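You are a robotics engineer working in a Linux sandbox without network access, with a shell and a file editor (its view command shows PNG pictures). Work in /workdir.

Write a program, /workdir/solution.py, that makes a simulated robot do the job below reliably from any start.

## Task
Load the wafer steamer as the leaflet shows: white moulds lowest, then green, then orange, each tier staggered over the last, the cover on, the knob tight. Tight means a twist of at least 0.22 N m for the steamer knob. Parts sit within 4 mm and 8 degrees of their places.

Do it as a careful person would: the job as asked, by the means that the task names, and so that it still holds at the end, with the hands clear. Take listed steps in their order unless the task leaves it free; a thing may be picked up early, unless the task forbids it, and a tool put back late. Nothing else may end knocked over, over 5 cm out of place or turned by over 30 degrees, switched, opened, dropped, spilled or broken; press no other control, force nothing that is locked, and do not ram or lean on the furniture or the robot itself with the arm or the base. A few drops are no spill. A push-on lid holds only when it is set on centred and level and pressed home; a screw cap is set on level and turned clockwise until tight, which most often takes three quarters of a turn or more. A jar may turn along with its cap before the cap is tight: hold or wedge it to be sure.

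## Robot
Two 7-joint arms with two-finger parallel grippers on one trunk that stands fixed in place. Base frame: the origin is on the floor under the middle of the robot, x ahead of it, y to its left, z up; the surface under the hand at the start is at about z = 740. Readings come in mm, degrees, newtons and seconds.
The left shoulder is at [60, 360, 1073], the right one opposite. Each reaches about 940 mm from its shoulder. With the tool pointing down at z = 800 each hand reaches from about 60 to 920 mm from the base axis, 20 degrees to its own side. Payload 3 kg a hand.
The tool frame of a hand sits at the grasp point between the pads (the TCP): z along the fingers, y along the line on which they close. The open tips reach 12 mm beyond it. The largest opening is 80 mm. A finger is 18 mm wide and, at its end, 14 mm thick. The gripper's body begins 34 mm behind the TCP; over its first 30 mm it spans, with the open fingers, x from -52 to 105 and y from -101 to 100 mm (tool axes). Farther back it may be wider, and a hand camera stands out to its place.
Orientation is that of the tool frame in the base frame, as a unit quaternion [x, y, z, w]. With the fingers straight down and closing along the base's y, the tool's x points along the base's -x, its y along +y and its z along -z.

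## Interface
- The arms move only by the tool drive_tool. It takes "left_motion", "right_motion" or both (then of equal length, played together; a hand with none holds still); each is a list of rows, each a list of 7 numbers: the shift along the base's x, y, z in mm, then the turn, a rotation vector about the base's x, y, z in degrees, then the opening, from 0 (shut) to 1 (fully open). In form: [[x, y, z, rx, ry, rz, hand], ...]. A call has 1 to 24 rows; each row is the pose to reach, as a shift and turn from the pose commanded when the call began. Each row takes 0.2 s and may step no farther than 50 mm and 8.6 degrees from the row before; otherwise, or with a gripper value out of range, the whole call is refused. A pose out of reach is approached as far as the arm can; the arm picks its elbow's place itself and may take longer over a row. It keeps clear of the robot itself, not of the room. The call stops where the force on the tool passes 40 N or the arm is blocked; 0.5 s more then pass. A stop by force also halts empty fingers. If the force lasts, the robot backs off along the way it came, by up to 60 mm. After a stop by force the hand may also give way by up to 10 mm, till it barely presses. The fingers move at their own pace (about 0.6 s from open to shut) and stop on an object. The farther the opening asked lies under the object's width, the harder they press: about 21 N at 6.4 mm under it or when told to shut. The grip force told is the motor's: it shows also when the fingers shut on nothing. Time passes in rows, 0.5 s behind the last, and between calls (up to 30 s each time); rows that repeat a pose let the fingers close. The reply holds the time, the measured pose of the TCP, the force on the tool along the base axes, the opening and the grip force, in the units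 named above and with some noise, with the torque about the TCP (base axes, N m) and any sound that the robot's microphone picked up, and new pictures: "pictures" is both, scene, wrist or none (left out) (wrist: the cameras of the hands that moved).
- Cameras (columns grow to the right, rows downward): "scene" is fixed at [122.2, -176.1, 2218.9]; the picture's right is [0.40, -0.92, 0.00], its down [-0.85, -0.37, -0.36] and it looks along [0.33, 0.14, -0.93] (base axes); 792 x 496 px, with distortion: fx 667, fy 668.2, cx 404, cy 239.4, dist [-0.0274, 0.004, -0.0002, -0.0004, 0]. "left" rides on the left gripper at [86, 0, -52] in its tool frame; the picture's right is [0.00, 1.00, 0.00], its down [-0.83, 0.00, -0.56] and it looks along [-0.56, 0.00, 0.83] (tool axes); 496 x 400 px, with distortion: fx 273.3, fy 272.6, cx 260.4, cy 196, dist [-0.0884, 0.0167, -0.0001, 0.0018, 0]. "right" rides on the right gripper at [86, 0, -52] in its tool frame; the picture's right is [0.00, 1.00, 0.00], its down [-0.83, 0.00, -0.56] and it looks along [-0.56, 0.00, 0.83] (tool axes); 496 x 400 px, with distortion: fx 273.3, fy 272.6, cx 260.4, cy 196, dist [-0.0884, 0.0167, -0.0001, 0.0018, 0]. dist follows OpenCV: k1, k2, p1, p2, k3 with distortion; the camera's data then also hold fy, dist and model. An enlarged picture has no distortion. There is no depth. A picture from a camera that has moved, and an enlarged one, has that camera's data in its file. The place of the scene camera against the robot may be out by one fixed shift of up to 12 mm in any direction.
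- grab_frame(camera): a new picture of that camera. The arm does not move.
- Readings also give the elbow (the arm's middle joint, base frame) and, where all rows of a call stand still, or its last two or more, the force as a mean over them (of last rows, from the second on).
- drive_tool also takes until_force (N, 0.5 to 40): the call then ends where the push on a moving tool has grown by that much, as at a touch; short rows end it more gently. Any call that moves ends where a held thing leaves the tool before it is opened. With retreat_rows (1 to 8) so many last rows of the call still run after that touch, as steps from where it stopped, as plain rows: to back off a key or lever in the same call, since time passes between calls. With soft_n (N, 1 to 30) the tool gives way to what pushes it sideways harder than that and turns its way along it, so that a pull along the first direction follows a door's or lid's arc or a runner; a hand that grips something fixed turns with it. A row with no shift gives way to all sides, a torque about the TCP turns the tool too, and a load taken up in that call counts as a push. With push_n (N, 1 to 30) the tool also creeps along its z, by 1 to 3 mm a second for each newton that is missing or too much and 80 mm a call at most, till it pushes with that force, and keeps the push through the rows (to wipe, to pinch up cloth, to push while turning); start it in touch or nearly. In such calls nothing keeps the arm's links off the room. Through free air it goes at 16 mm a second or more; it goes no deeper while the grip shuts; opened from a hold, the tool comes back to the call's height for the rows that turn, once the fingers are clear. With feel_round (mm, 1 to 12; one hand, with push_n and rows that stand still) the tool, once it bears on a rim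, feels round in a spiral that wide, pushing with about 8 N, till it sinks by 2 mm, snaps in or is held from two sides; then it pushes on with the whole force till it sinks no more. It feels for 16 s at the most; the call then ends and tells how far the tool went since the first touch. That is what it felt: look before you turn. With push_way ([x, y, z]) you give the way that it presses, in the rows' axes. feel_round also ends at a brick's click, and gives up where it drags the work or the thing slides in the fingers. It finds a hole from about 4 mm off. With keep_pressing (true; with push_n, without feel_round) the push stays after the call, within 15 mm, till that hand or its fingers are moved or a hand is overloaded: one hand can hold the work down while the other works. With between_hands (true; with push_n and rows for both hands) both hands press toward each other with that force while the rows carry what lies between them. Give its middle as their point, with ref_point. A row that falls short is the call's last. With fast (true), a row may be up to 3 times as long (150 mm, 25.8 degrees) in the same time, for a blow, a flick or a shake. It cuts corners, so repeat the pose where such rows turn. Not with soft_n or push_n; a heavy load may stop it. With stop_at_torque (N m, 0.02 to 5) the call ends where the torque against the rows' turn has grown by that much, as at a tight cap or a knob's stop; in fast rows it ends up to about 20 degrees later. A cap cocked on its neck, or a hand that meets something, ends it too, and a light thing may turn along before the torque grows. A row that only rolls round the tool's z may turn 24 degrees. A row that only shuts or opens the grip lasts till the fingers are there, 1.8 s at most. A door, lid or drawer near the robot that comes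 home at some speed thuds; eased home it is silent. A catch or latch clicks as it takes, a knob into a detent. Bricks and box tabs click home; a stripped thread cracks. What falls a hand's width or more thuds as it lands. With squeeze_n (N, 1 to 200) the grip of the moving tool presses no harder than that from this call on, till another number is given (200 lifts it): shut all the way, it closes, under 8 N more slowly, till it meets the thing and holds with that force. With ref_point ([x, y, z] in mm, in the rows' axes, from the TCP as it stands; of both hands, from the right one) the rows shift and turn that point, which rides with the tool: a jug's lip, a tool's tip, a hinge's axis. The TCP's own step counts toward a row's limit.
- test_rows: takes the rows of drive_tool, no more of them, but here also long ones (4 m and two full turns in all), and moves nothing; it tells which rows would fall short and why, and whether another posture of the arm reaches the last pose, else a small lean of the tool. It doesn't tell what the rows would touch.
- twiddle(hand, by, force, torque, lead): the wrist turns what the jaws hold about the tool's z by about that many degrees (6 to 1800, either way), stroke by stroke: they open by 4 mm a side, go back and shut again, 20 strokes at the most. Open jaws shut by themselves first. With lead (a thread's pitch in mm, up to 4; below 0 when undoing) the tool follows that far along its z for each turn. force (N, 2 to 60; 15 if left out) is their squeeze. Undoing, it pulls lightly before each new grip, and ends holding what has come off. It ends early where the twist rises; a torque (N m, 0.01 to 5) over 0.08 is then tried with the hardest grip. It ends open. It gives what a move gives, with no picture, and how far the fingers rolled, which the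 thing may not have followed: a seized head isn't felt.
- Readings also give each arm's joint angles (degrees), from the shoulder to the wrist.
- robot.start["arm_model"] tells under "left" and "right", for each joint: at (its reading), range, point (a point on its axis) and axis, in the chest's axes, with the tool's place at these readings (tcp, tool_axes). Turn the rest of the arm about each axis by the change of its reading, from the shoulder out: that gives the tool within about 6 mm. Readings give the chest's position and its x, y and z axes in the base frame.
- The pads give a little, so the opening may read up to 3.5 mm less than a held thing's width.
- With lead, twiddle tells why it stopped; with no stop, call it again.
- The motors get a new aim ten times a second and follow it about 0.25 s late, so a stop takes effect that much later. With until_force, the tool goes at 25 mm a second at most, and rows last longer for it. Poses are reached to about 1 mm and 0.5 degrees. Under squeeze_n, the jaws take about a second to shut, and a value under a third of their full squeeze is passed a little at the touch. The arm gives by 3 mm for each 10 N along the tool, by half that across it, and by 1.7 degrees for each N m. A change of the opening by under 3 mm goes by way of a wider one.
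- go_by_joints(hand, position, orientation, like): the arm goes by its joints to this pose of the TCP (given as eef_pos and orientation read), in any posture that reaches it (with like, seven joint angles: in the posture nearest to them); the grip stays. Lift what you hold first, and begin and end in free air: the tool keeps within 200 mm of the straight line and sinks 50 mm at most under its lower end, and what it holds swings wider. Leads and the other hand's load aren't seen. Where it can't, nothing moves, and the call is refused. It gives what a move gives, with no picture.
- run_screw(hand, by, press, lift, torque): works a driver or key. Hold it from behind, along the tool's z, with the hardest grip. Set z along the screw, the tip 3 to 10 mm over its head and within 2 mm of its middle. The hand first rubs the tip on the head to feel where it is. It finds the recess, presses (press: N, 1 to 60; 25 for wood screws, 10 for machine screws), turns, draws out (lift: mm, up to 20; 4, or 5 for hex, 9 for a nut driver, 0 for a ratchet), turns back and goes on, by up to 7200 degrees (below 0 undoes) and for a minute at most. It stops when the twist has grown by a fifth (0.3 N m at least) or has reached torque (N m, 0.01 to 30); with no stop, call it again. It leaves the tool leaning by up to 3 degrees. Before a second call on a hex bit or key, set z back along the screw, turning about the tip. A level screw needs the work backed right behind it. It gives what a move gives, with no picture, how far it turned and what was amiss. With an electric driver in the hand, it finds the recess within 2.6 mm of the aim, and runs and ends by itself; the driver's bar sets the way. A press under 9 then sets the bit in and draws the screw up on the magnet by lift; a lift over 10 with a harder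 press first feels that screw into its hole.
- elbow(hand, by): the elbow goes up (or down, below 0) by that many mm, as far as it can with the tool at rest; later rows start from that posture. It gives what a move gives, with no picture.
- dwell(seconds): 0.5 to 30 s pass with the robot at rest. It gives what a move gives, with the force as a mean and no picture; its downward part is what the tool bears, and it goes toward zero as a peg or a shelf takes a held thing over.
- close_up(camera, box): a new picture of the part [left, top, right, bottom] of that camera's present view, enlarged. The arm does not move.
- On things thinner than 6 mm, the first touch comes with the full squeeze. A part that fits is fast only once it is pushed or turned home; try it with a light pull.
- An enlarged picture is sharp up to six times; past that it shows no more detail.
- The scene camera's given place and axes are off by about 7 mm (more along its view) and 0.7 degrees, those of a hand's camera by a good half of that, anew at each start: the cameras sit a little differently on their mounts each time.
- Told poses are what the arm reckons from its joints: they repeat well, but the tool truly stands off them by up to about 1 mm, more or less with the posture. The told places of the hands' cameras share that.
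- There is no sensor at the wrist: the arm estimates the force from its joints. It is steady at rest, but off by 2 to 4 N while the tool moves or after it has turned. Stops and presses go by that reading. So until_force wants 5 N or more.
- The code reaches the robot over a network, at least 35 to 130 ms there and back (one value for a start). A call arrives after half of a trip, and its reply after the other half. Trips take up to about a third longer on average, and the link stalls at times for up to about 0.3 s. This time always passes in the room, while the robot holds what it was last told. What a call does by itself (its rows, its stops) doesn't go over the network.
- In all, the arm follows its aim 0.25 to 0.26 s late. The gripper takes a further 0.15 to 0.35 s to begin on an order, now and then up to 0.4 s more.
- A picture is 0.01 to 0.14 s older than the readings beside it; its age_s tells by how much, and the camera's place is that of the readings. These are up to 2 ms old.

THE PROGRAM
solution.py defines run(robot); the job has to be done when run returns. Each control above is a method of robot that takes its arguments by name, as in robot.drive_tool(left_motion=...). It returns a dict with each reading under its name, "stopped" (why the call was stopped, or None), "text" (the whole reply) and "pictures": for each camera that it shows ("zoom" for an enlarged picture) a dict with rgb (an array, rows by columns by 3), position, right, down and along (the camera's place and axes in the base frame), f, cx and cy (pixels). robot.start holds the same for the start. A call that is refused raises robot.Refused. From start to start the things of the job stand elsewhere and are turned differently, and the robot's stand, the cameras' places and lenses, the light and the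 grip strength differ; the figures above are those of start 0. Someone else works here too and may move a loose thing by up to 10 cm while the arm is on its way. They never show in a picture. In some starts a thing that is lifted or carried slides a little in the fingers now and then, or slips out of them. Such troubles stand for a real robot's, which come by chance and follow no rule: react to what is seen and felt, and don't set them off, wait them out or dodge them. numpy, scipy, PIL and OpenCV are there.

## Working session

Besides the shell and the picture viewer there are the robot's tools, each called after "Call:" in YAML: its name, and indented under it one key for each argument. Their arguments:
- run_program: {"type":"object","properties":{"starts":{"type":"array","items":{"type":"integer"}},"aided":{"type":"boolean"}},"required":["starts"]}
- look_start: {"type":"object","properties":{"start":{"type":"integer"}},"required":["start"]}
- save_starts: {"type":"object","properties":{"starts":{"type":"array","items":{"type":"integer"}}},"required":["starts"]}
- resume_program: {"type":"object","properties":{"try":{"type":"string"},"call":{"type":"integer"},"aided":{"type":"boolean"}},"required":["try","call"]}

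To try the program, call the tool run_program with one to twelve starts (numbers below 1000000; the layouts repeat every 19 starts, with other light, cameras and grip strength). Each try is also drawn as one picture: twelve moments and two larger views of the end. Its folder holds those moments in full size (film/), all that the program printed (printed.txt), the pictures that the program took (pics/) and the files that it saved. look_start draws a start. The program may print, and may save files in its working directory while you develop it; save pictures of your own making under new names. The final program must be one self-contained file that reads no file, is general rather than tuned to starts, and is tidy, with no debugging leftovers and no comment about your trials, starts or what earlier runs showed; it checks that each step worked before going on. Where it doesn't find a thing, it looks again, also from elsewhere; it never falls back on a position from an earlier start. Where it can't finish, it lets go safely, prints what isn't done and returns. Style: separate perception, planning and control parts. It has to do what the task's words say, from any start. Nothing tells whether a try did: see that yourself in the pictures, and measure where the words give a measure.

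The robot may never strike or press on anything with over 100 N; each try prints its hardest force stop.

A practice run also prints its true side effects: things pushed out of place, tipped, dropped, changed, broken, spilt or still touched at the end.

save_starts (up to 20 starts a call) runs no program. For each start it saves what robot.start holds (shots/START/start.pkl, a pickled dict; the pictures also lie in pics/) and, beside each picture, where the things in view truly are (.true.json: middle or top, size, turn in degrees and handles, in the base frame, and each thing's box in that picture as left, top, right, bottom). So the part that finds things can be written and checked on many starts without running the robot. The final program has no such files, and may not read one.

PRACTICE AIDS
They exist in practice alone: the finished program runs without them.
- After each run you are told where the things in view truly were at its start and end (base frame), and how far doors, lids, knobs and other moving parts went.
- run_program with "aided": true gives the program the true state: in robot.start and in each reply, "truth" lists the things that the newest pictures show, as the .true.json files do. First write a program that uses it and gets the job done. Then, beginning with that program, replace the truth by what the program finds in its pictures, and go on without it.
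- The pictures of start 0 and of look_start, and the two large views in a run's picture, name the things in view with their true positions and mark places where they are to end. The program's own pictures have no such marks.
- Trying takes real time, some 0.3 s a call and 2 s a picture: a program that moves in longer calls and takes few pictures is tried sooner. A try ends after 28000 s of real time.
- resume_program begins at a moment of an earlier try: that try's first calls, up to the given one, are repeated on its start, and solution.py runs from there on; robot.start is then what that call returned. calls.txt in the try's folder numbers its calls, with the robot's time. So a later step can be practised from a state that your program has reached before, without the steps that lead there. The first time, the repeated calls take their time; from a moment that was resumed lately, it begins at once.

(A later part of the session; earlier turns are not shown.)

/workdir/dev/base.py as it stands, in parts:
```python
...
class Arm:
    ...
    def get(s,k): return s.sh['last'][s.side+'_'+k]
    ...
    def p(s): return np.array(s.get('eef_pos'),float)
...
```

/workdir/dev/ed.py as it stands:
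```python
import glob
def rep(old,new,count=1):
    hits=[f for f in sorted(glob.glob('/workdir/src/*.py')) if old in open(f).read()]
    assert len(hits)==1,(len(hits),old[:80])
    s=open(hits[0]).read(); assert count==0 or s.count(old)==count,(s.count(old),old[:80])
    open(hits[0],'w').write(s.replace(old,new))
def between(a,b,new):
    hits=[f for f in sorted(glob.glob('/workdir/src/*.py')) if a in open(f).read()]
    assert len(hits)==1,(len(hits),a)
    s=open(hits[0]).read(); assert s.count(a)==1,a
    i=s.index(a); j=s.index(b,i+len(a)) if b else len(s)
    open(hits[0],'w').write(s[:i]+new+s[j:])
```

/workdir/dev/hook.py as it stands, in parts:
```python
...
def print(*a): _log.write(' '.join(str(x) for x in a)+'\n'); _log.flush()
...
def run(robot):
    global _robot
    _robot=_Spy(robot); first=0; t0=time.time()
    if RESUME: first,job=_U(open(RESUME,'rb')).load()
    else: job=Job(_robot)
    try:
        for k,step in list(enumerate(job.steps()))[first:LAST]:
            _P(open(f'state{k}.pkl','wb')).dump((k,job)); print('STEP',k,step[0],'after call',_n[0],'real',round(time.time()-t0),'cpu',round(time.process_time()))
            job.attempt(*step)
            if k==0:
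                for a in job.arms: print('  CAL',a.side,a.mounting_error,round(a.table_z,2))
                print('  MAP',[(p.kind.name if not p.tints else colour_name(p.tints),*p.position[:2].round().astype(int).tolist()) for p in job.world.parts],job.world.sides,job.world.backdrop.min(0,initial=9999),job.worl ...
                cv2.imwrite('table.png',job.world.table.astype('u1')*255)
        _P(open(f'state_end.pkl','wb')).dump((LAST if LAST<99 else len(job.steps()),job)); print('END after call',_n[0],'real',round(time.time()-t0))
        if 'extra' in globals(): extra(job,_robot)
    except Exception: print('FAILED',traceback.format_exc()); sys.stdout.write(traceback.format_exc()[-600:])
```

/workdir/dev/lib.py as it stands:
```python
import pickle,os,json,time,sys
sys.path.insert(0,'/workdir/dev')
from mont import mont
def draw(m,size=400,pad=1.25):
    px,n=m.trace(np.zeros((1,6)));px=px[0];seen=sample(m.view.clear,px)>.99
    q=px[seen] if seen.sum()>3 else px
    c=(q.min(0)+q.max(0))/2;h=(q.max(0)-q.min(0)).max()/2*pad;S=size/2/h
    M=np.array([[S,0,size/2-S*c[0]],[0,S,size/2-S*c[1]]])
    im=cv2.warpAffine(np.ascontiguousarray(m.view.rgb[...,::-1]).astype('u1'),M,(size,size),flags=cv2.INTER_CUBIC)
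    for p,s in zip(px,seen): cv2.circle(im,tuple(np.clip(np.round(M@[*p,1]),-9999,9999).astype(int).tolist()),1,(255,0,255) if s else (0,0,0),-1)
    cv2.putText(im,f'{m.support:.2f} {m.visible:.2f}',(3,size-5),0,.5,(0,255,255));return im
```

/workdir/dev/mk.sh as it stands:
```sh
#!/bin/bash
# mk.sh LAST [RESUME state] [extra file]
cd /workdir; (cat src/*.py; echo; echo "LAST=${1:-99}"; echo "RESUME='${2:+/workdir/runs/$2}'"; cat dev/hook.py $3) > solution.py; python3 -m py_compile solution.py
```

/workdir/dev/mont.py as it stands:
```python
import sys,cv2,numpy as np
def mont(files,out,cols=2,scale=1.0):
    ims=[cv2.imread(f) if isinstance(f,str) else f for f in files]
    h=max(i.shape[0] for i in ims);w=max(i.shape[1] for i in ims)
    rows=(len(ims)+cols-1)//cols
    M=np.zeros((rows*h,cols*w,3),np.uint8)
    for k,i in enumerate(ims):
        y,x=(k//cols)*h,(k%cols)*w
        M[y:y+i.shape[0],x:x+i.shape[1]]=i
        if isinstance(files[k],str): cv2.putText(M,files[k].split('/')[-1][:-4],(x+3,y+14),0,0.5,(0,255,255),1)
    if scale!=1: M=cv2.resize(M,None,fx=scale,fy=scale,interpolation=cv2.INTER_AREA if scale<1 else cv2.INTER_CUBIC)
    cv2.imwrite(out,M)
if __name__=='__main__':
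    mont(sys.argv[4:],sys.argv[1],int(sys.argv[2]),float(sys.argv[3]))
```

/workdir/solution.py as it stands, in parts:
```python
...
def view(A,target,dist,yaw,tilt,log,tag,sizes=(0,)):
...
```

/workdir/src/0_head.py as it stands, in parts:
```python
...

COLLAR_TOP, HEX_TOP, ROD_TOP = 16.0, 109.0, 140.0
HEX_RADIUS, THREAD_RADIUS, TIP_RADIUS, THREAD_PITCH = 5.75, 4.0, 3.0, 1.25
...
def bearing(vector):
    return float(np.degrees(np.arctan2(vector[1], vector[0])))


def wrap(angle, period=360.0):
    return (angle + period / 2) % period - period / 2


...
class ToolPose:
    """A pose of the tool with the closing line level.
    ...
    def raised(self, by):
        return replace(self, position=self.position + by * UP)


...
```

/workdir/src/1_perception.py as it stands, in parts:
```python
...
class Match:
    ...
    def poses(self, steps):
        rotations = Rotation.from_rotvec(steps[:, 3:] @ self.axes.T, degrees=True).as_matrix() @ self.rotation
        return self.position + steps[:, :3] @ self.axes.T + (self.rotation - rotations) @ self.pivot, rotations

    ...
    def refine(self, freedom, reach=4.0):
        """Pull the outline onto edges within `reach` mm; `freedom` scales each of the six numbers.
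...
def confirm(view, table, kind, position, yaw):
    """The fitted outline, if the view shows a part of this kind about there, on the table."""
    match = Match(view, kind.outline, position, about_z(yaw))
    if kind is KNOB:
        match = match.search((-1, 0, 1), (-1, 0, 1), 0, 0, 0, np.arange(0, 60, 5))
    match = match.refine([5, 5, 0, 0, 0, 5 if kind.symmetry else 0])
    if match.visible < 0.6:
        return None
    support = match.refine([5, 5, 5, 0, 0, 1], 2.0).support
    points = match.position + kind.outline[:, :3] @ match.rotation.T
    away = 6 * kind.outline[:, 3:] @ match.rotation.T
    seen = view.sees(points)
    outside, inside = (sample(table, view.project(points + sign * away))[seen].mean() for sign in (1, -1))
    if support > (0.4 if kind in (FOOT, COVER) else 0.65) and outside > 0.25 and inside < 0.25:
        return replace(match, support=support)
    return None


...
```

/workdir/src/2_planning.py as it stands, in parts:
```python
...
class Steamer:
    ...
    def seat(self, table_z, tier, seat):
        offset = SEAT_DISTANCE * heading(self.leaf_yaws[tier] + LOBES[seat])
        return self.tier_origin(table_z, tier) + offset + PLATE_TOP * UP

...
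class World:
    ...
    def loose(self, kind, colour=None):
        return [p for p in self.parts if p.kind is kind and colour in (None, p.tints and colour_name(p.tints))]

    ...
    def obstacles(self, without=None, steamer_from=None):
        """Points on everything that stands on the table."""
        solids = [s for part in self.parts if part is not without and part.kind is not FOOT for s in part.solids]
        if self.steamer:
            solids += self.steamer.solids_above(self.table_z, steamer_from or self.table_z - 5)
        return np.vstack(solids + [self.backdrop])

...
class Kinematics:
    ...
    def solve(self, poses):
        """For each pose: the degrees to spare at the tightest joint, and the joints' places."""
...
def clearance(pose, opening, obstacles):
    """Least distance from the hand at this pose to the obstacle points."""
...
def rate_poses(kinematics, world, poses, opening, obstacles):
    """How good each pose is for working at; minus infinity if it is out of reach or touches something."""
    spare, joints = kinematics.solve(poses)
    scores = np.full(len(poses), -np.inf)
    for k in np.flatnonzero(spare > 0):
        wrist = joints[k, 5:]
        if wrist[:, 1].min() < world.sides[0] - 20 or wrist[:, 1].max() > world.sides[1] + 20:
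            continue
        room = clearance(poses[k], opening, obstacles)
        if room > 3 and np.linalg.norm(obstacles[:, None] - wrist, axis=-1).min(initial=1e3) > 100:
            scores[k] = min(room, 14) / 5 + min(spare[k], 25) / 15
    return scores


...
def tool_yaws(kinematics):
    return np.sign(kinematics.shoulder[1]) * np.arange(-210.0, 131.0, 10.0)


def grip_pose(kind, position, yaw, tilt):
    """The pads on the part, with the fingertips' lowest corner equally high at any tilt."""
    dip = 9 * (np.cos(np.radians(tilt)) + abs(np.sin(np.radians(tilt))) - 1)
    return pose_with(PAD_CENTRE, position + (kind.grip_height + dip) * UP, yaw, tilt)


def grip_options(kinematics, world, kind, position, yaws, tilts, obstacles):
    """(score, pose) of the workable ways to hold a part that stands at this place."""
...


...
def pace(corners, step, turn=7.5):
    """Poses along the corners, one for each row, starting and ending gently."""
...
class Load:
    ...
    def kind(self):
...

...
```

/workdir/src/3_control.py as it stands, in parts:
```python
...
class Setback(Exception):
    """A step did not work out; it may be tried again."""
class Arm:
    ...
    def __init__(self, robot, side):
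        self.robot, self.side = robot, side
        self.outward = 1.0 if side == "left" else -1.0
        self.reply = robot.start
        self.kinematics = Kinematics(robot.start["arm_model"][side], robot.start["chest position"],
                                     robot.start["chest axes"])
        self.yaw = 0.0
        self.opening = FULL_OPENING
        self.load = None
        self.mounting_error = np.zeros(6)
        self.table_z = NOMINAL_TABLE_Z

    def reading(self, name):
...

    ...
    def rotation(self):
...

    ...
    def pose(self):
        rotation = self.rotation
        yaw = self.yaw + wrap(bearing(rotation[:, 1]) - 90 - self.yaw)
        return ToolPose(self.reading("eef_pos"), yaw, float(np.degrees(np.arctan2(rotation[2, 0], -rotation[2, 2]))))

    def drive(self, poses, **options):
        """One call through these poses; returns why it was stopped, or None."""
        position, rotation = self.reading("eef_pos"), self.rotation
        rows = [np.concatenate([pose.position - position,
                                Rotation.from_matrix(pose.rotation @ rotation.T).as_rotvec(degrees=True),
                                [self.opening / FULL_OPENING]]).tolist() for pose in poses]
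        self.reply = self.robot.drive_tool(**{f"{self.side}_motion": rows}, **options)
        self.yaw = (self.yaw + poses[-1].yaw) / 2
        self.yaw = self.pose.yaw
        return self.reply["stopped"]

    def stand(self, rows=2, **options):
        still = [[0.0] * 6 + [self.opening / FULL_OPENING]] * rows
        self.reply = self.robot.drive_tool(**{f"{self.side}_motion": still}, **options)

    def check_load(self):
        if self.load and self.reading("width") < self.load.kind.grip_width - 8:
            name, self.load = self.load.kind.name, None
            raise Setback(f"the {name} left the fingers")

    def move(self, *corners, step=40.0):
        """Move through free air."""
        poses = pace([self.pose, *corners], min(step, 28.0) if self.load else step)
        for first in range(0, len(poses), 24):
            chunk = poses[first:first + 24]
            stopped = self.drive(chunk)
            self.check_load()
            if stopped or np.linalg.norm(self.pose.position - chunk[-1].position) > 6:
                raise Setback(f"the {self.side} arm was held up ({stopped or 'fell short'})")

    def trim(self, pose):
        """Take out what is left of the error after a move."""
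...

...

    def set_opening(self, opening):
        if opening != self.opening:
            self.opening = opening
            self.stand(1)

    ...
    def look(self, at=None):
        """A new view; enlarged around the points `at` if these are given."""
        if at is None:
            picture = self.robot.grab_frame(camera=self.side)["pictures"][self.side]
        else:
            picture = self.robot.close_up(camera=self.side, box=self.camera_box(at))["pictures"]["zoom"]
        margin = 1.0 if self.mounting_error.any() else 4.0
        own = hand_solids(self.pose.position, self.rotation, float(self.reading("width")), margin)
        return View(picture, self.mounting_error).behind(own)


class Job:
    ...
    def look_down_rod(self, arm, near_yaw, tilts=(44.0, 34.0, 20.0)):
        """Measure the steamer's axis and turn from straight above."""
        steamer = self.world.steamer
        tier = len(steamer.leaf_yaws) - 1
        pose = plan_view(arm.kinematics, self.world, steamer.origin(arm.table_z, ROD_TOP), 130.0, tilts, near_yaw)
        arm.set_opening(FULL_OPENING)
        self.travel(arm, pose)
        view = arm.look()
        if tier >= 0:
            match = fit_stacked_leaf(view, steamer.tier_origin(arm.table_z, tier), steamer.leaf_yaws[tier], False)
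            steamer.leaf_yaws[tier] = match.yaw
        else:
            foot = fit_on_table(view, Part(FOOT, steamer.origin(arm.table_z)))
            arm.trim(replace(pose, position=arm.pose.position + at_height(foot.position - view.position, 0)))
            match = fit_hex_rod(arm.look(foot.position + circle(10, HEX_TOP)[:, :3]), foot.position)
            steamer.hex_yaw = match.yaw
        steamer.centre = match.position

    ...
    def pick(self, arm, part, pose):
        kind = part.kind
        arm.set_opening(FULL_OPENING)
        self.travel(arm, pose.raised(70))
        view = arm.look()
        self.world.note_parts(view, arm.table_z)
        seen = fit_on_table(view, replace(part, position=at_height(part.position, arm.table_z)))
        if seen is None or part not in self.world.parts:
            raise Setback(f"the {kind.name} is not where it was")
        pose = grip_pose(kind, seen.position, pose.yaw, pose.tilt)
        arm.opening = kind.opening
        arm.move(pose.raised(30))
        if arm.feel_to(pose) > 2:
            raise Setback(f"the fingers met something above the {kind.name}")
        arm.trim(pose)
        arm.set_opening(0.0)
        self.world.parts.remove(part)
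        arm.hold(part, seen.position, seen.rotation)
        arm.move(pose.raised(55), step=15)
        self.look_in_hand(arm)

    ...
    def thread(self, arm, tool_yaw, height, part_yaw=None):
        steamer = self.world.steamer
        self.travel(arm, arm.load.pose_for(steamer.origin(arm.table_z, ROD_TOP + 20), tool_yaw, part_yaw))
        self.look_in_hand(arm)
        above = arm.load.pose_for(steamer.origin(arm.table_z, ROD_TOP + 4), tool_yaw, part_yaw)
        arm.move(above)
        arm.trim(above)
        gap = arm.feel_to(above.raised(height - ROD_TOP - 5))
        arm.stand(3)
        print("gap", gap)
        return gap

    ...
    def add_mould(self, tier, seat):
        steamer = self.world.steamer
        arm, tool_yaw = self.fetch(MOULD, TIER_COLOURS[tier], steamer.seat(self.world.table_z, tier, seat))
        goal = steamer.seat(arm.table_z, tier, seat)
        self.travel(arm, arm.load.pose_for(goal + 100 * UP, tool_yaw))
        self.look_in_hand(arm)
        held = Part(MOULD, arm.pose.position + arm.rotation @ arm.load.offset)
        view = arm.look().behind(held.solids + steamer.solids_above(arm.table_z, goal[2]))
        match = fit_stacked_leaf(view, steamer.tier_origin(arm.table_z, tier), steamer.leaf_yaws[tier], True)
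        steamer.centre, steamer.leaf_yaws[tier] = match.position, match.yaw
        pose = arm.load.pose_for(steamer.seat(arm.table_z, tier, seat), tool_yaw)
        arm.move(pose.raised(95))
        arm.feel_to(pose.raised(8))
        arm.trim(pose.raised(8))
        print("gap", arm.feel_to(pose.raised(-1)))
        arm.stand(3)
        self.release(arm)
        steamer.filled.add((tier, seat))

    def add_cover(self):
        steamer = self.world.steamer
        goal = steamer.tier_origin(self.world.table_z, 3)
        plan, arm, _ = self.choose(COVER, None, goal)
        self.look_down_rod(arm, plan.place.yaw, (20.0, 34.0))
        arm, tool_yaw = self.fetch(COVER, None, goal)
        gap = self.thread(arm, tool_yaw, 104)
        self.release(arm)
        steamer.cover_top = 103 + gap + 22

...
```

Call:
run_program:
  starts: [0]
  aided: true

```text
start 0: the program ran to its end; ended at 138 s after 72 calls; force stops 0; side effects: none; picture: runs/007_start0/film.png
truly, at the start (base frame, mm): steamer foot middle [686.0, -14.0, 810.0], turned 162.0 degrees; steamer leaf middle [513.0, 178.0, 756.0], turned 170.0 degrees; white sago mould middle [540.0, -9.0, 749.0], turned 2.0 degrees; white sago mould middle [706.0, -394.0, 749.0], turned 3.0 degrees; white sago mould middle [474.0, -316.0, 749.0], turned -93.0 degrees; steamer leaf middle [724.0, 195.0, 756.0], turned -46.0 degrees; green sago mould middle [495.0, -103.0, 749.0], turned -178.0 degrees; green sago mould middle [589.0, -181.0, 749.0], turned -89.0 degrees; green sago mould middle [665.0, -494.0, 749.0], turned -113.0 degrees; steamer leaf middle [680.0, 469.0, 756.0], turned 17.0 degrees; orange sago mould middle [561.0, -287.0, 749.0], turned 53.0 degrees; orange sago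 mould middle [507.0, -412.0, 749.0], turned -97.0 degrees; orange sago mould middle [563.0, -552.0, 749.0], turned 130.0 degrees; drip cover middle [727.0, -209.0, 751.0], turned -92.0 degrees; steamer knob middle [463.0, -30.0, 750.0], turned 90.0 degrees
truly, at the end (base frame, mm): steamer foot middle [686.0, -14.0, 810.0], turned 162.0 degrees; steamer leaf middle [513.0, 178.0, 756.0], turned 170.0 degrees; white sago mould middle [540.0, -9.0, 749.0], turned 2.0 degrees; white sago mould middle [706.0, -394.0, 749.0], turned 3.0 degrees; white sago mould middle [474.0, -316.0, 749.0], turned -93.0 degrees; steamer leaf middle [724.0, 195.0, 756.0], turned -46.0 degrees; green sago mould middle [495.0, -103.0, 749.0], turned -178.0 degrees; green sago mould middle [589.0, -181.0, 749.0], turned -89.0 degrees; green sago mould middle [665.0, -494.0, 749.0], turned -113.0 degrees; steamer leaf middle [680.0, 469.0, 756.0], turned 17.0 degrees; orange sago mould middle [561.0, -287.0, 749.0], turned 53.0 degrees; orange sago mould middle [507.0, -412.0, 749.0], turned -97.0 degrees; orange sago mould middle [563.0, -552.0, 749.0], turned 130.0 degrees; drip cover middle [727.0, -209.0, 751.0], turned -92.0 degrees; steamer knob middle [463.0, -30.0, 750.0], turned 90.0 degrees; leaflet middle [972.0, 57.0, 873.0], turned -99.0 degrees
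```

```bash
cd /workdir; cat $(ls -d runs/* | tail -1)/log.txt
```

```text
[-0.4  0.4 -0.5]0.3 [-0.5  0.1 -0.1]0.3 [-0.5  0.1 -0.1]0.3 [-0.5  0.1 -0.1]0.3 (100, 80, -50) [1.0, -1.1, -0.2]
[-0.1  0.0 -0.5]0.3 [-0.2  0.0 -0.2]0.3 [-0.2  0.0 -0.2]0.3 [-0.2  0.0 -0.2]0.3 (0, 0, -40) [-1.1, 1.0, 0.7]
[-0.8  0.0 -0.2]0.3 [-0.8  0.0 -0.2]0.3 [-0.8  0.0 -0.2]0.3 [-0.8  0.0 -0.2]0.3 (0.6, 0, 0) [-0.8, 1.0, 1.0]
[ 0.0 -0.1  0.0]0.3 [ 0.0 -0.1  0.0]0.3 [ 0.0 -0.1  0.0]0.3 [ 0.0 -0.1  0.0]0.3 (0, 0.6, 0) [-1.3, 1.5, 0.9]
[ 0.0 -0.1  0.1]0.3 [ 0.0  0.0 -0.1]0.3 [ 0.0 -0.1 -0.1]0.3 [ 0.0 -0.1 -0.1]0.3 (-1.5, -1, 0) [-0.8, 1.8, 0.7]
[-0.2 -0.1  0.4]0.3 [-0.2 -0.1  0.5]0.3 [-0.2 -0.1  0.5]0.3 [-0.2 -0.1  0.5]0.3 (0, 0, -10) [-0.4, -0.7, 1.1]
[-0.4 -0.3  0.3]0.3 [-0.6 -0.3  0.3]0.1 [-0.6 -0.3  0.3]0.1 [-0.6 -0.3  0.3]0.1 (60, -50, 40) [-0.4, 2.5, -1.5]
[-0.3 -0.1  0.0]0.1 [-0.2 -0.1  0.2]0.1 [-0.2 -0.1  0.1]0.1 [-0.2 -0.1  0.1]0.1 (0, 0, -20) [-1.3, 1.3, 0.5]
[-0.1 -0.2  0.5]0.1 [-0.1 -0.2  0.5]0.1 [-0.1 -0.2  0.5]0.1 [-0.1 -0.2  0.5]0.1 (0, 0, -20) [2.6, -0.9, 2.3]
[-0.2 -0.9 -0.4]0.3 [-0.3 -0.9 -0.5]0.3 [-0.3 -0.9 -0.4]0.3 [-0.3 -0.9 -0.4]0.3 (100, -80, -50) [-1.9, -0.2, 0.9]
[ 0.0 -0.3  0.4]0.3 [ 0.0 -0.4  0.3]0.3 [ 0.0 -0.4  0.3]0.3 [ 0.0 -0.4  0.3]0.3 (0, 0, -40) [1.5, -2.7, 1.0]
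[ 0.1 -0.1  0.4]0.3 [ 0.0 -0.2  0.4]0.3 [ 0.0 -0.2  0.4]0.3 [ 0.0 -0.2  0.4]0.3 (0.6, 0, 0) [1.4, -1.8, 0.9]
[ 0.0 -0.8  0.4]0.3 [ 0.0 -0.8  0.4]0.3 [ 0.0 -0.8  0.4]0.3 [ 0.0 -0.8  0.4]0.3 (0, 0.6, 0) [1.5, -1.3, 0.2]
[-0.1 -0.1  0.2]0.3 [ 0.0  0.2 -0.0]0.3 [ 0.0  0.2  0.1]0.3 [ 0.0  0.2  0.1]0.3 (-1.5, -1, 0) [0.8, -1.2, -0.9]
[-0.1  0.1 -0.3]0.2 [-0.1  0.1 -0.0]0.3 [-0.1  0.1 -0.0]0.3 [-0.1  0.1 -0.0]0.3 (0, 0, -10) [-0.1, -3.2, 2.3]
[-0.3 -0.2  0.1]0.4 [-0.5  0.1 -0.1]0.2 [-0.5  0.1 -0.1]0.2 [-0.5  0.1 -0.1]0.2 (60, -50, 40) [2.5, -0.5, -2.3]
[-0.5  0.2 -0.4]0.2 [-0.4  0.2 -0.1]0.2 [-0.4  0.2 -0.2]0.2 [-0.4  0.2 -0.2]0.2 (0, 0, -20) [1.0, -2.0, -1.5]
[-0.2 -0.2  0.2]0.2 [-0.3 -0.2  0.3]0.2 [-0.3 -0.2  0.3]0.2 [-0.3 -0.2  0.3]0.2 (0, 0, -20) [-0.2, 2.1, 0.1]
```

```bash
cd /workdir; python3 - <<'E'
import sys; sys.path.insert(0,'dev')
from ed import *
rep('16.0, 109.0, 140.0','18.0, 110.0, 140.0')
rep('''        self.yaw = 0.0
        self.opening''','''        self.aim = ToolPose(self.reading("eef_pos"))     # the pose last commanded
        self.aim_rotation = self.rotation
        self.opening''')
rep('yaw = self.yaw + wrap(bearing(rotation[:, 1]) - 90 - self.yaw)','yaw = self.aim.yaw + wrap(bearing(rotation[:, 1]) - 90 - self.aim.yaw)')
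between('    def drive(self, poses','    def stand(','''    def drive(self, poses, **options):
        """One call through these poses; returns why it was stopped, or None."""
        rows = [np.concatenate([pose.position - self.aim.position,
                                Rotation.from_matrix(pose.rotation @ self.aim_rotation.T).as_rotvec(degrees=True),
                                [self.opening / FULL_OPENING]]).tolist() for pose in poses]
        self.reply = self.robot.drive_tool(**{f"{self.side}_motion": rows}, **options)
        if self.reply["stopped"] or np.linalg.norm(self.reading("eef_pos") - poses[-1].position) > 6:
            self.aim = between(self.aim, poses[-1], 0.5)
            self.adopt_pose()
            return self.reply["stopped"] or "out of reach"
        self.aim, self.aim_rotation = poses[-1], poses[-1].rotation
        return None

    def adopt_pose(self, share=1.0):
        """Draw the record of the commanded pose toward the measured one."""
        turn = Rotation.from_matrix(self.rotation @ self.aim_rotation.T).as_rotvec()
        self.aim = between(self.aim, self.pose, share)
        self.aim_rotation = Rotation.from_rotvec(share * turn).as_matrix() @ self.aim_rotation

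''')
between('        poses = pace([self.pose','    def set_opening','''        poses = pace([self.aim, *corners], min(step, 28.0) if self.load else step)
        for first in range(0, len(poses), 24):
            stopped = self.drive(poses[first:first + 24])
            self.check_load()
            if stopped:
                raise Setback(f"the {self.side} arm was held up: {stopped}")
        self.adopt_pose(0.15)

    def feel_to(self, pose, force=8.0):
        """Move slowly until the pose or a touch; returns how far above the pose the tool ends."""
        start, way = self.aim, pose.position - self.aim.position
        count = int(np.clip(np.linalg.norm(way) / 4, 2, 24))
        if self.drive([between(start, pose, (k + 1) / count) for k in range(count)], until_force=force):
            self.aim = between(start, pose, (self.pose.position - start.position) @ way / max(way @ way, 1.0))
            self.aim_rotation = self.aim.rotation
        self.check_load()
        return self.pose.position[2] - pose.position[2]

''')
rep('''            picture = self.robot.grab_frame(camera=self.side)["pictures"][self.side]
        else:
''','''            self.stand(1, pictures="wrist")
            picture = self.reply["pictures"][self.side]
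        else:
            self.stand(1)
''')
rep('arm.trim(replace(pose, position=arm.pose.position','arm.move(replace(pose, position=pose.position')
rep('        arm.trim(pose)\n','');rep('        arm.trim(above)\n','');rep('        arm.feel_to(pose.raised(8))\n        arm.trim(pose.raised(8))\n','')
rep('''self.thread(arm, tool_yaw, 104)''','self.thread(arm, tool_yaw, 100)');rep('103 + gap','99 + gap')
E
dev/mk.sh
```

```text
(no output)
```

Call:
run_program:
  starts: [0]
  aided: true

```text
start 0: the program ran to its end; ended at 140 s after 57 calls; force stops 0; side effects: none; picture: runs/008_start0/film.png
truly, at the start (base frame, mm): steamer foot middle [686.0, -14.0, 810.0], turned 162.0 degrees; steamer leaf middle [513.0, 178.0, 756.0], turned 170.0 degrees; white sago mould middle [540.0, -9.0, 749.0], turned 2.0 degrees; white sago mould middle [706.0, -394.0, 749.0], turned 3.0 degrees; white sago mould middle [474.0, -316.0, 749.0], turned -93.0 degrees; steamer leaf middle [724.0, 195.0, 756.0], turned -46.0 degrees; green sago mould middle [495.0, -103.0, 749.0], turned -178.0 degrees; green sago mould middle [589.0, -181.0, 749.0], turned -89.0 degrees; green sago mould middle [665.0, -494.0, 749.0], turned -113.0 degrees; steamer leaf middle [680.0, 469.0, 756.0], turned 17.0 degrees; orange sago mould middle [561.0, -287.0, 749.0], turned 53.0 degrees; orange sago mould middle [507.0, -412.0, 749.0], turned -97.0 degrees; orange sago mould middle [563.0, -552.0, 749.0], turned 130.0 degrees; drip cover middle [727.0, -209.0, 751.0], turned -92.0 degrees; steamer knob middle [463.0, -30.0, 750.0], turned 90.0 degrees
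truly, at the end (base frame, mm): steamer foot middle [686.0, -14.0, 810.0], turned 162.0 degrees; steamer leaf middle [678.0, -5.0, 774.0], turned -138.0 degrees; white sago mould middle [540.0, -9.0, 749.0], turned 2.0 degrees; white sago mould middle [706.0, -394.0, 749.0], turned 3.0 degrees; white sago mould middle [474.0, -316.0, 749.0], turned -93.0 degrees; steamer leaf middle [724.0, 195.0, 756.0], turned -46.0 degrees; green sago mould middle [495.0, -103.0, 749.0], turned -178.0 degrees; green sago mould middle [589.0, -181.0, 749.0], turned -89.0 degrees; green sago mould middle [665.0, -494.0, 749.0], turned -113.0 degrees; steamer leaf middle [680.0, 469.0, 756.0], turned 17.0 degrees; orange sago mould middle [561.0, -287.0, 749.0], turned 53.0 degrees; orange sago mould middle [507.0, -412.0, 749.0], turned -97.0 degrees; orange sago mould middle [563.0, -552.0, 749.0], turned 130.0 degrees; drip cover middle [727.0, -209.0, 751.0], turned -92.0 degrees; steamer knob middle [463.0, -30.0, 750.0], turned 90.0 degrees; leaflet middle [972.0, 57.0, 873.0], turned -99.0 degrees
fetch(MOULD, TIER_COLOURS[tier], steamer.seat(self.world.table_z, tier, seat))
                    ~~~~~~~~~~^^^^^^^^^^^^^^^^^^^^^^^^^^^^^^^^^^^^^^^^^^^^^^^^^^^^^^^^^^^^^^^^^^^^^^^^^
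  File "solution.py", line 1104, in fetch
    plan, arm, part = self.choose(kind, colour, goal, goal_yaw)
                      ~~~~~~~~~~~^^^^^^^^^^^^^^^^^^^^^^^^^^^^^^
  File "solution.py", line 1079, in choose
    return max(options, key=lambda o: o[0].score - level_distance(o[1].pose.position, goal) / 800
               - level_distance(o[2].position, goal) / 1500)
ValueError: max() iterable argument is empty
```

```bash
cd /workdir; D=$(ls -d runs/* | tail -1); grep -v '^  #\|MAP\|FIT' $D/log.txt | cut -c1-150
```

```text
STEP 0 survey after call 0 real 0 cpu 1
  CAL left [-0.69 -0.61 -0.42 -0.6  -0.13  0.21] 738.92
  CAL right [ 1.48 -1.86 -1.32 -0.15 -0.49  0.56] 740.64
STEP 1 leaf 1 after call 38 real 116 cpu 31
  HOLD leaf [ -2.13   0.19 -29.58] tilt 44.0 (tool 44.0, yaw 18) roll 0.1
  HOLD leaf [ -2.31  -0.61 -29.26] tilt 43.9 (tool 43.9, yaw 19) roll 0.2
  HOLD leaf [ -2.63  -0.43 -29.71] tilt 44.0 (tool 44.2, yaw 71) roll 0.2
gap 0.9576260194728548
STEP 2 white mould 1 after call 57 real 196 cpu 36
FAILED Traceback (most recent call last):
  File "solution.py", line 1248, in run
    job.attempt(*step)
    ~~~~~~~~~~~^^^^^^^
  File "solution.py", line 1175, in attempt
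    action(*arguments)
    ~~~~~~^^^^^^^^^^^^
  File "solution.py", line 1142, in add_mould
    arm, tool_yaw = self.fetch(MOULD, TIER_COLOURS[tier], steamer.seat(self.world.table_z, tier, seat))
                    ~~~~~~~~~~^^^^^^^^^^^^^^^^^^^^^^^^^^^^^^^^^^^^^^^^^^^^^^^^^^^^^^^^^^^^^^^^^^^^^^^^^
  File "solution.py", line 1104, in fetch
    plan, arm, part = self.choose(kind, colour, goal, goal_yaw)
                      ~~~~~~~~~~~^^^^^^^^^^^^^^^^^^^^^^^^^^^^^^
  File "solution.py", line 1079, in choose
    return max(options, key=lambda o: o[0].score - level_distance(o[1].pose.position, goal) / 800
               - level_distance(o[2].position, goal) / 1500)
ValueError: max() iterable argument is empty
```

```bash
cd /workdir; cat >> dev/lib.py <<'E'
class _U(pickle.Unpickler):
    def persistent_load(s,i): return globals().get(i)
def state(f): return _U(open('/workdir/runs/'+f,'rb')).load()[1]
np.set_printoptions(precision=2,suppress=True,linewidth=200)
E
cat > dev/all.py <<'E'
import glob
exec(''.join(open(f).read() for f in sorted(glob.glob('/workdir/src/*.py')))+open('/workdir/dev/lib.py').read())
E
cat > dev/t3.py <<'E'
exec(open('dev/all.py').read())
job=state('008_start0/state2.pkl');w=job.world;S=w.steamer
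g=S.seat(w.table_z,0,0);ob=w.obstacles(None,g[2]);Y=np.arange(0,181,10)
print('     ',Y)
for t in (-20,-10,0,10,20): print(f'{t:5}',np.array([clearance(grip_pose(MOULD,g,12+y,t),68,ob) for y in Y]).round().astype(int))
for a in job.arms:
    for t in (-10,0,10):
        sp,_=a.kinematics.solve([grip_pose(MOULD,g,y,t) for y in tool_yaws(a.kinematics)[::2]]);print(a.side,t,sp.round().astype(int))
print(tool_yaws(a.kinematics)[::2])
print([len(w.loose(MOULD,c)) for c in TIER_COLOURS])
E
python3 dev/t3.py
```

```text
      [  0  10  20  30  40  50  60  70  80  90 100 110 120 130 140 150 160 170 180]
  -20 [ 0  0  0  0  0  0  0  0  0  0  0  0  3  7  3  5  9 11 12]
  -10 [0 0 0 0 0 0 0 0 0 0 0 0 3 7 0 0 0 1 2]
    0 [0 0 7 8 3 0 0 0 0 0 0 0 0 1 0 0 0 0 0]
   10 [ 0  0  7 15 17 10  3  0  0  0  0  0  0  0  0  0  0  0  0]
   20 [ 0  0  0  7 15 10  3  0  0  0  0  0  0  0  0  0  0  0  0]
left -10 [-90 -15  -1   8  16  22  25  27  24  23  24  27  27  23   4 -14 -32 -51]
left 0 [ 19  19  19  20  20  20  20  20  20  20  20  20  20  20  10  -9 -27 -46]
left 10 [ 25  26  26  26  22  16   9   1 -11 -90 -14  -1   8  16  17  -2 -21 -41]
right -10 [ -8  -4   3  11  18  23  25  27  24  22  23  26  28  20   1 -17 -34 -52]
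right 0 [ 21  22  22  22  22  22  22  22  22  22  22  22  22  22   7 -12 -31 -51]
right 10 [ 25  26  28  27  24  19  12   5  -2  -7  -4   3  11  18  14  -6 -26 -47]
[ 210.  190.  170.  150.  130.  110.   90.   70.   50.   30.   10.  -10.  -30.  -50.  -70.  -90. -110. -130.]
[4, 3, 3]
```

```bash
cd /workdir; cat > dev/t3.py <<'E'
exec(open('dev/all.py').read())
job=state('008_start0/state2.pkl');w=job.world;S=w.steamer
g=S.seat(w.table_z,0,0);ob=w.obstacles(None,g[2]);print(S.leaf_yaws,g)
print([(p.kind.name,p.position[:2],len(p.tints)) for p in w.parts])
for a in job.arms:
    print([(round(s,1),p.yaw,p.tilt) for s,p in grip_options(a.kinematics,w,MOULD,g,tool_yaws(a.kinematics),GRIP_TILTS[MOULD],ob)])
    print(a.kinematics.solve([grip_pose(MOULD,g,40,0)]))
E
python3 dev/t3.py | sed 's/array//g'
```

```text
[11.992970987790768] [735.74  -4.15 760.78]
[('mould', ([ 589.82, -180.92]), 10), ('mould', ([ 508.03, -412.17]), 5), ('mould', ([ 665.89, -494.92]), 4), ('mould', ([ 564.23, -552.43]), 3), ('mould', ([ 561.4 , -286.54]), 10), ('mould', ([ 706.64, -394.82]), 6), ('mould', ([ 475.49, -316.62]), 6), ('cover', ([ 728.76, -210.96]), 0), ('foot', ([683.44, -11.41]), 0), ('leaf', ([733.41, 203.2 ]), 0), ('mould', ([540.68,  -9.54]), 8), ('mould', ([ 495.95, -103.13]), 6), ('knob', ([463.14, -30.38]), 0), ('leaf', ([676.63, 480.61]), 0), ('mould', ([675.91, 173.49]), 1)]
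[]
(([20.37]), ([[[  59.76,  359.72, 1073.1 ],
        [  59.76,  359.72, 1073.1 ],
        [ 308.08,  226.45, 1216.04],
        [ 340.89,  208.68, 1142.37],
        [ 658.3 ,   37.56,  986.77],
        [ 658.3 ,   37.56,  986.77],
        [ 735.73,   -4.15,  879.78]]]))
[]
(([22.11]), ([[[  60.04, -360.28, 1073.1 ],
        [  60.04, -360.28, 1073.1 ],
        [ 324.4 , -264.39, 1217.27],
        [ 352.97, -235.26, 1145.55],
        [ 662.49,  -52.78,  986.79],
        [ 662.49,  -52.78,  986.79],
        [ 735.73,   -4.14,  879.78]]]))
```

```bash
cd /workdir; python3 - <<'E'
import sys; sys.path.insert(0,'dev')
from ed import *
rep('wrist = joints[k, 5:]','wrist = np.array([joints[k, 5], poses[k].position - 210 * poses[k].rotation[:, 2]])')
rep('.min(initial=1e3) > 100','.min(initial=1e3) > 90')
rep('''    support = match.refine([5, 5, 5, 0, 0, 1], 2.0).support
''','''    scaled = match.refine([5, 5, 5, 0, 0, 1], 2.0)
    if abs(scaled.position[2] - position[2]) > 0.045 * (view.position[2] - position[2]):
        return None
''')
rep('if support > (0.4','if scaled.support > (0.4');rep('support=support)','support=scaled.support)')
E
python3 dev/t_detect.py | grep -v COLOUR; dev/mk.sh 99 008_start0/state2.pkl; cat > /tmp/x.py <<'E'
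s=open('/workdir/solution.py').read().replace("    else: job=Job(_robot)","    job.world.parts.pop()")
open('/workdir/solution.py','w').write(s)
E
python3 /tmp/x.py
```

```text
8 right MISS green sago mould [856.0, -413.0, 749.0] 1.0 623
27 right MISS green sago mould [856.0, -413.0, 749.0] 1.0 641
382 0.6941170824898614
green sago mould [-0.4  -0.72  1.  ] [-0.51 -0.84  1.  ] [-0.3  -0.58  1.  ]
white sago mould [ 0.03 -0.05  1.  ] [-0.04 -0.15  1.  ] [0.09 0.01 1.  ]
orange sago mould [ 0.55 -0.86  1.  ] [ 0.44 -1.05  1.  ] [ 0.65 -0.54  1.  ]
```

Call:
resume_program:
  try: "008_start0"
  call: 57
  aided: true

```text
start 0: the program ran to its end; ended at 155 s after 8 calls; force stops 0; side effects: ss white0 is still touched; picture: runs/009_start0/film.png
truly, at the start (base frame, mm): steamer foot middle [686.0, -14.0, 810.0], turned 162.0 degrees; steamer leaf middle [513.0, 178.0, 756.0], turned 170.0 degrees; white sago mould middle [540.0, -9.0, 749.0], turned 2.0 degrees; white sago mould middle [706.0, -394.0, 749.0], turned 3.0 degrees; white sago mould middle [474.0, -316.0, 749.0], turned -93.0 degrees; steamer leaf middle [724.0, 195.0, 756.0], turned -46.0 degrees; green sago mould middle [495.0, -103.0, 749.0], turned -178.0 degrees; green sago mould middle [589.0, -181.0, 749.0], turned -89.0 degrees; green sago mould middle [665.0, -494.0, 749.0], turned -113.0 degrees; steamer leaf middle [680.0, 469.0, 756.0], turned 17.0 degrees; orange sago mould middle [561.0, -287.0, 749.0], turned 53.0 degrees; orange sago mould middle [507.0, -412.0, 749.0], turned -97.0 degrees; orange sago mould middle [563.0, -552.0, 749.0], turned 130.0 degrees; drip cover middle [727.0, -209.0, 751.0], turned -92.0 degrees; steamer knob middle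 [463.0, -30.0, 750.0], turned 90.0 degrees
truly, at the end (base frame, mm): steamer foot middle [686.0, -14.0, 810.0], turned 162.0 degrees; steamer leaf middle [678.0, -5.0, 774.0], turned -138.0 degrees; white sago mould middle [541.0, -10.0, 803.0], turned 2.0 degrees; white sago mould middle [706.0, -394.0, 749.0], turned 3.0 degrees; white sago mould middle [474.0, -316.0, 749.0], turned -93.0 degrees; steamer leaf middle [724.0, 195.0, 756.0], turned -46.0 degrees; green sago mould middle [495.0, -103.0, 749.0], turned -178.0 degrees; green sago mould middle [589.0, -181.0, 749.0], turned -89.0 degrees; green sago mould middle [665.0, -494.0, 749.0], turned -113.0 degrees; steamer leaf middle [680.0, 469.0, 756.0], turned 17.0 degrees; orange sago mould middle [561.0, -287.0, 749.0], turned 53.0 degrees; orange sago mould middle [507.0, -412.0, 749.0], turned -97.0 degrees; orange sago mould middle [563.0, -552.0, 749.0], turned 130.0 degrees; drip cover middle [727.0, -209.0, 751.0], turned -92.0 degrees; steamer knob middle [463.0, -30.0, 750.0], turned 90.0 degrees; leaflet middle [972.0, 57.0, 873.0], turned -99.0 degrees
2, in pick
    self.look_in_hand(arm)
    ~~~~~~~~~~~~~~~~~^^^^^
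  File "solution.py", line 1070, in look_in_hand
    view = arm.look(position + cylinder(load.kind.radius + 4, -4, load.kind.height + 4) if small else None)
  File "solution.py", line 985, in look
    picture = self.robot.close_up(camera=self.side, box=self.camera_box(at))["pictures"]["zoom"]
                                                        ~~~~~~~~~~~~~~~^^^^
  File "solution.py", line 967, in camera_box
    lens = self.robot.start["pictures"][self.side]
           ~~~~~~~~~~~~~~~~~~~~~~~~~~~~^^^^^^^^^^^
KeyError: 'left'
```

```bash
cd /workdir; D=$(ls -d runs/* | tail -1); grep -v '^  #\|MAP\|FIT' $D/log.txt | cut -c1-150
```

```text
STEP 2 white mould 1 after call 0 real 0 cpu 1
  HOLD mould [ -0.34  -0.13 -20.48] tilt 9.9 (tool 9.9, yaw 10) roll 0.1
FAILED Traceback (most recent call last):
  File "solution.py", line 1250, in run
    job.attempt(*step)
    ~~~~~~~~~~~^^^^^^^
  File "solution.py", line 1177, in attempt
    action(*arguments)
    ~~~~~~^^^^^^^^^^^^
  File "solution.py", line 1144, in add_mould
    arm, tool_yaw = self.fetch(MOULD, TIER_COLOURS[tier], steamer.seat(self.world.table_z, tier, seat))
                    ~~~~~~~~~~^^^^^^^^^^^^^^^^^^^^^^^^^^^^^^^^^^^^^^^^^^^^^^^^^^^^^^^^^^^^^^^^^^^^^^^^^
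  File "solution.py", line 1108, in fetch
    self.pick(arm, part, plan.pick)
    ~~~~~~~~~^^^^^^^^^^^^^^^^^^^^^^
  File "solution.py", line 1102, in pick
    self.look_in_hand(arm)
    ~~~~~~~~~~~~~~~~~^^^^^
  File "solution.py", line 1070, in look_in_hand
    view = arm.look(position + cylinder(load.kind.radius + 4, -4, load.kind.height + 4) if small else None)
  File "solution.py", line 985, in look
    picture = self.robot.close_up(camera=self.side, box=self.camera_box(at))["pictures"]["zoom"]
                                                        ~~~~~~~~~~~~~~~^^^^
  File "solution.py", line 967, in camera_box
    lens = self.robot.start["pictures"][self.side]
           ~~~~~~~~~~~~~~~~~~~~~~~~~~~~^^^^^^^^^^^
KeyError: 'left'
```

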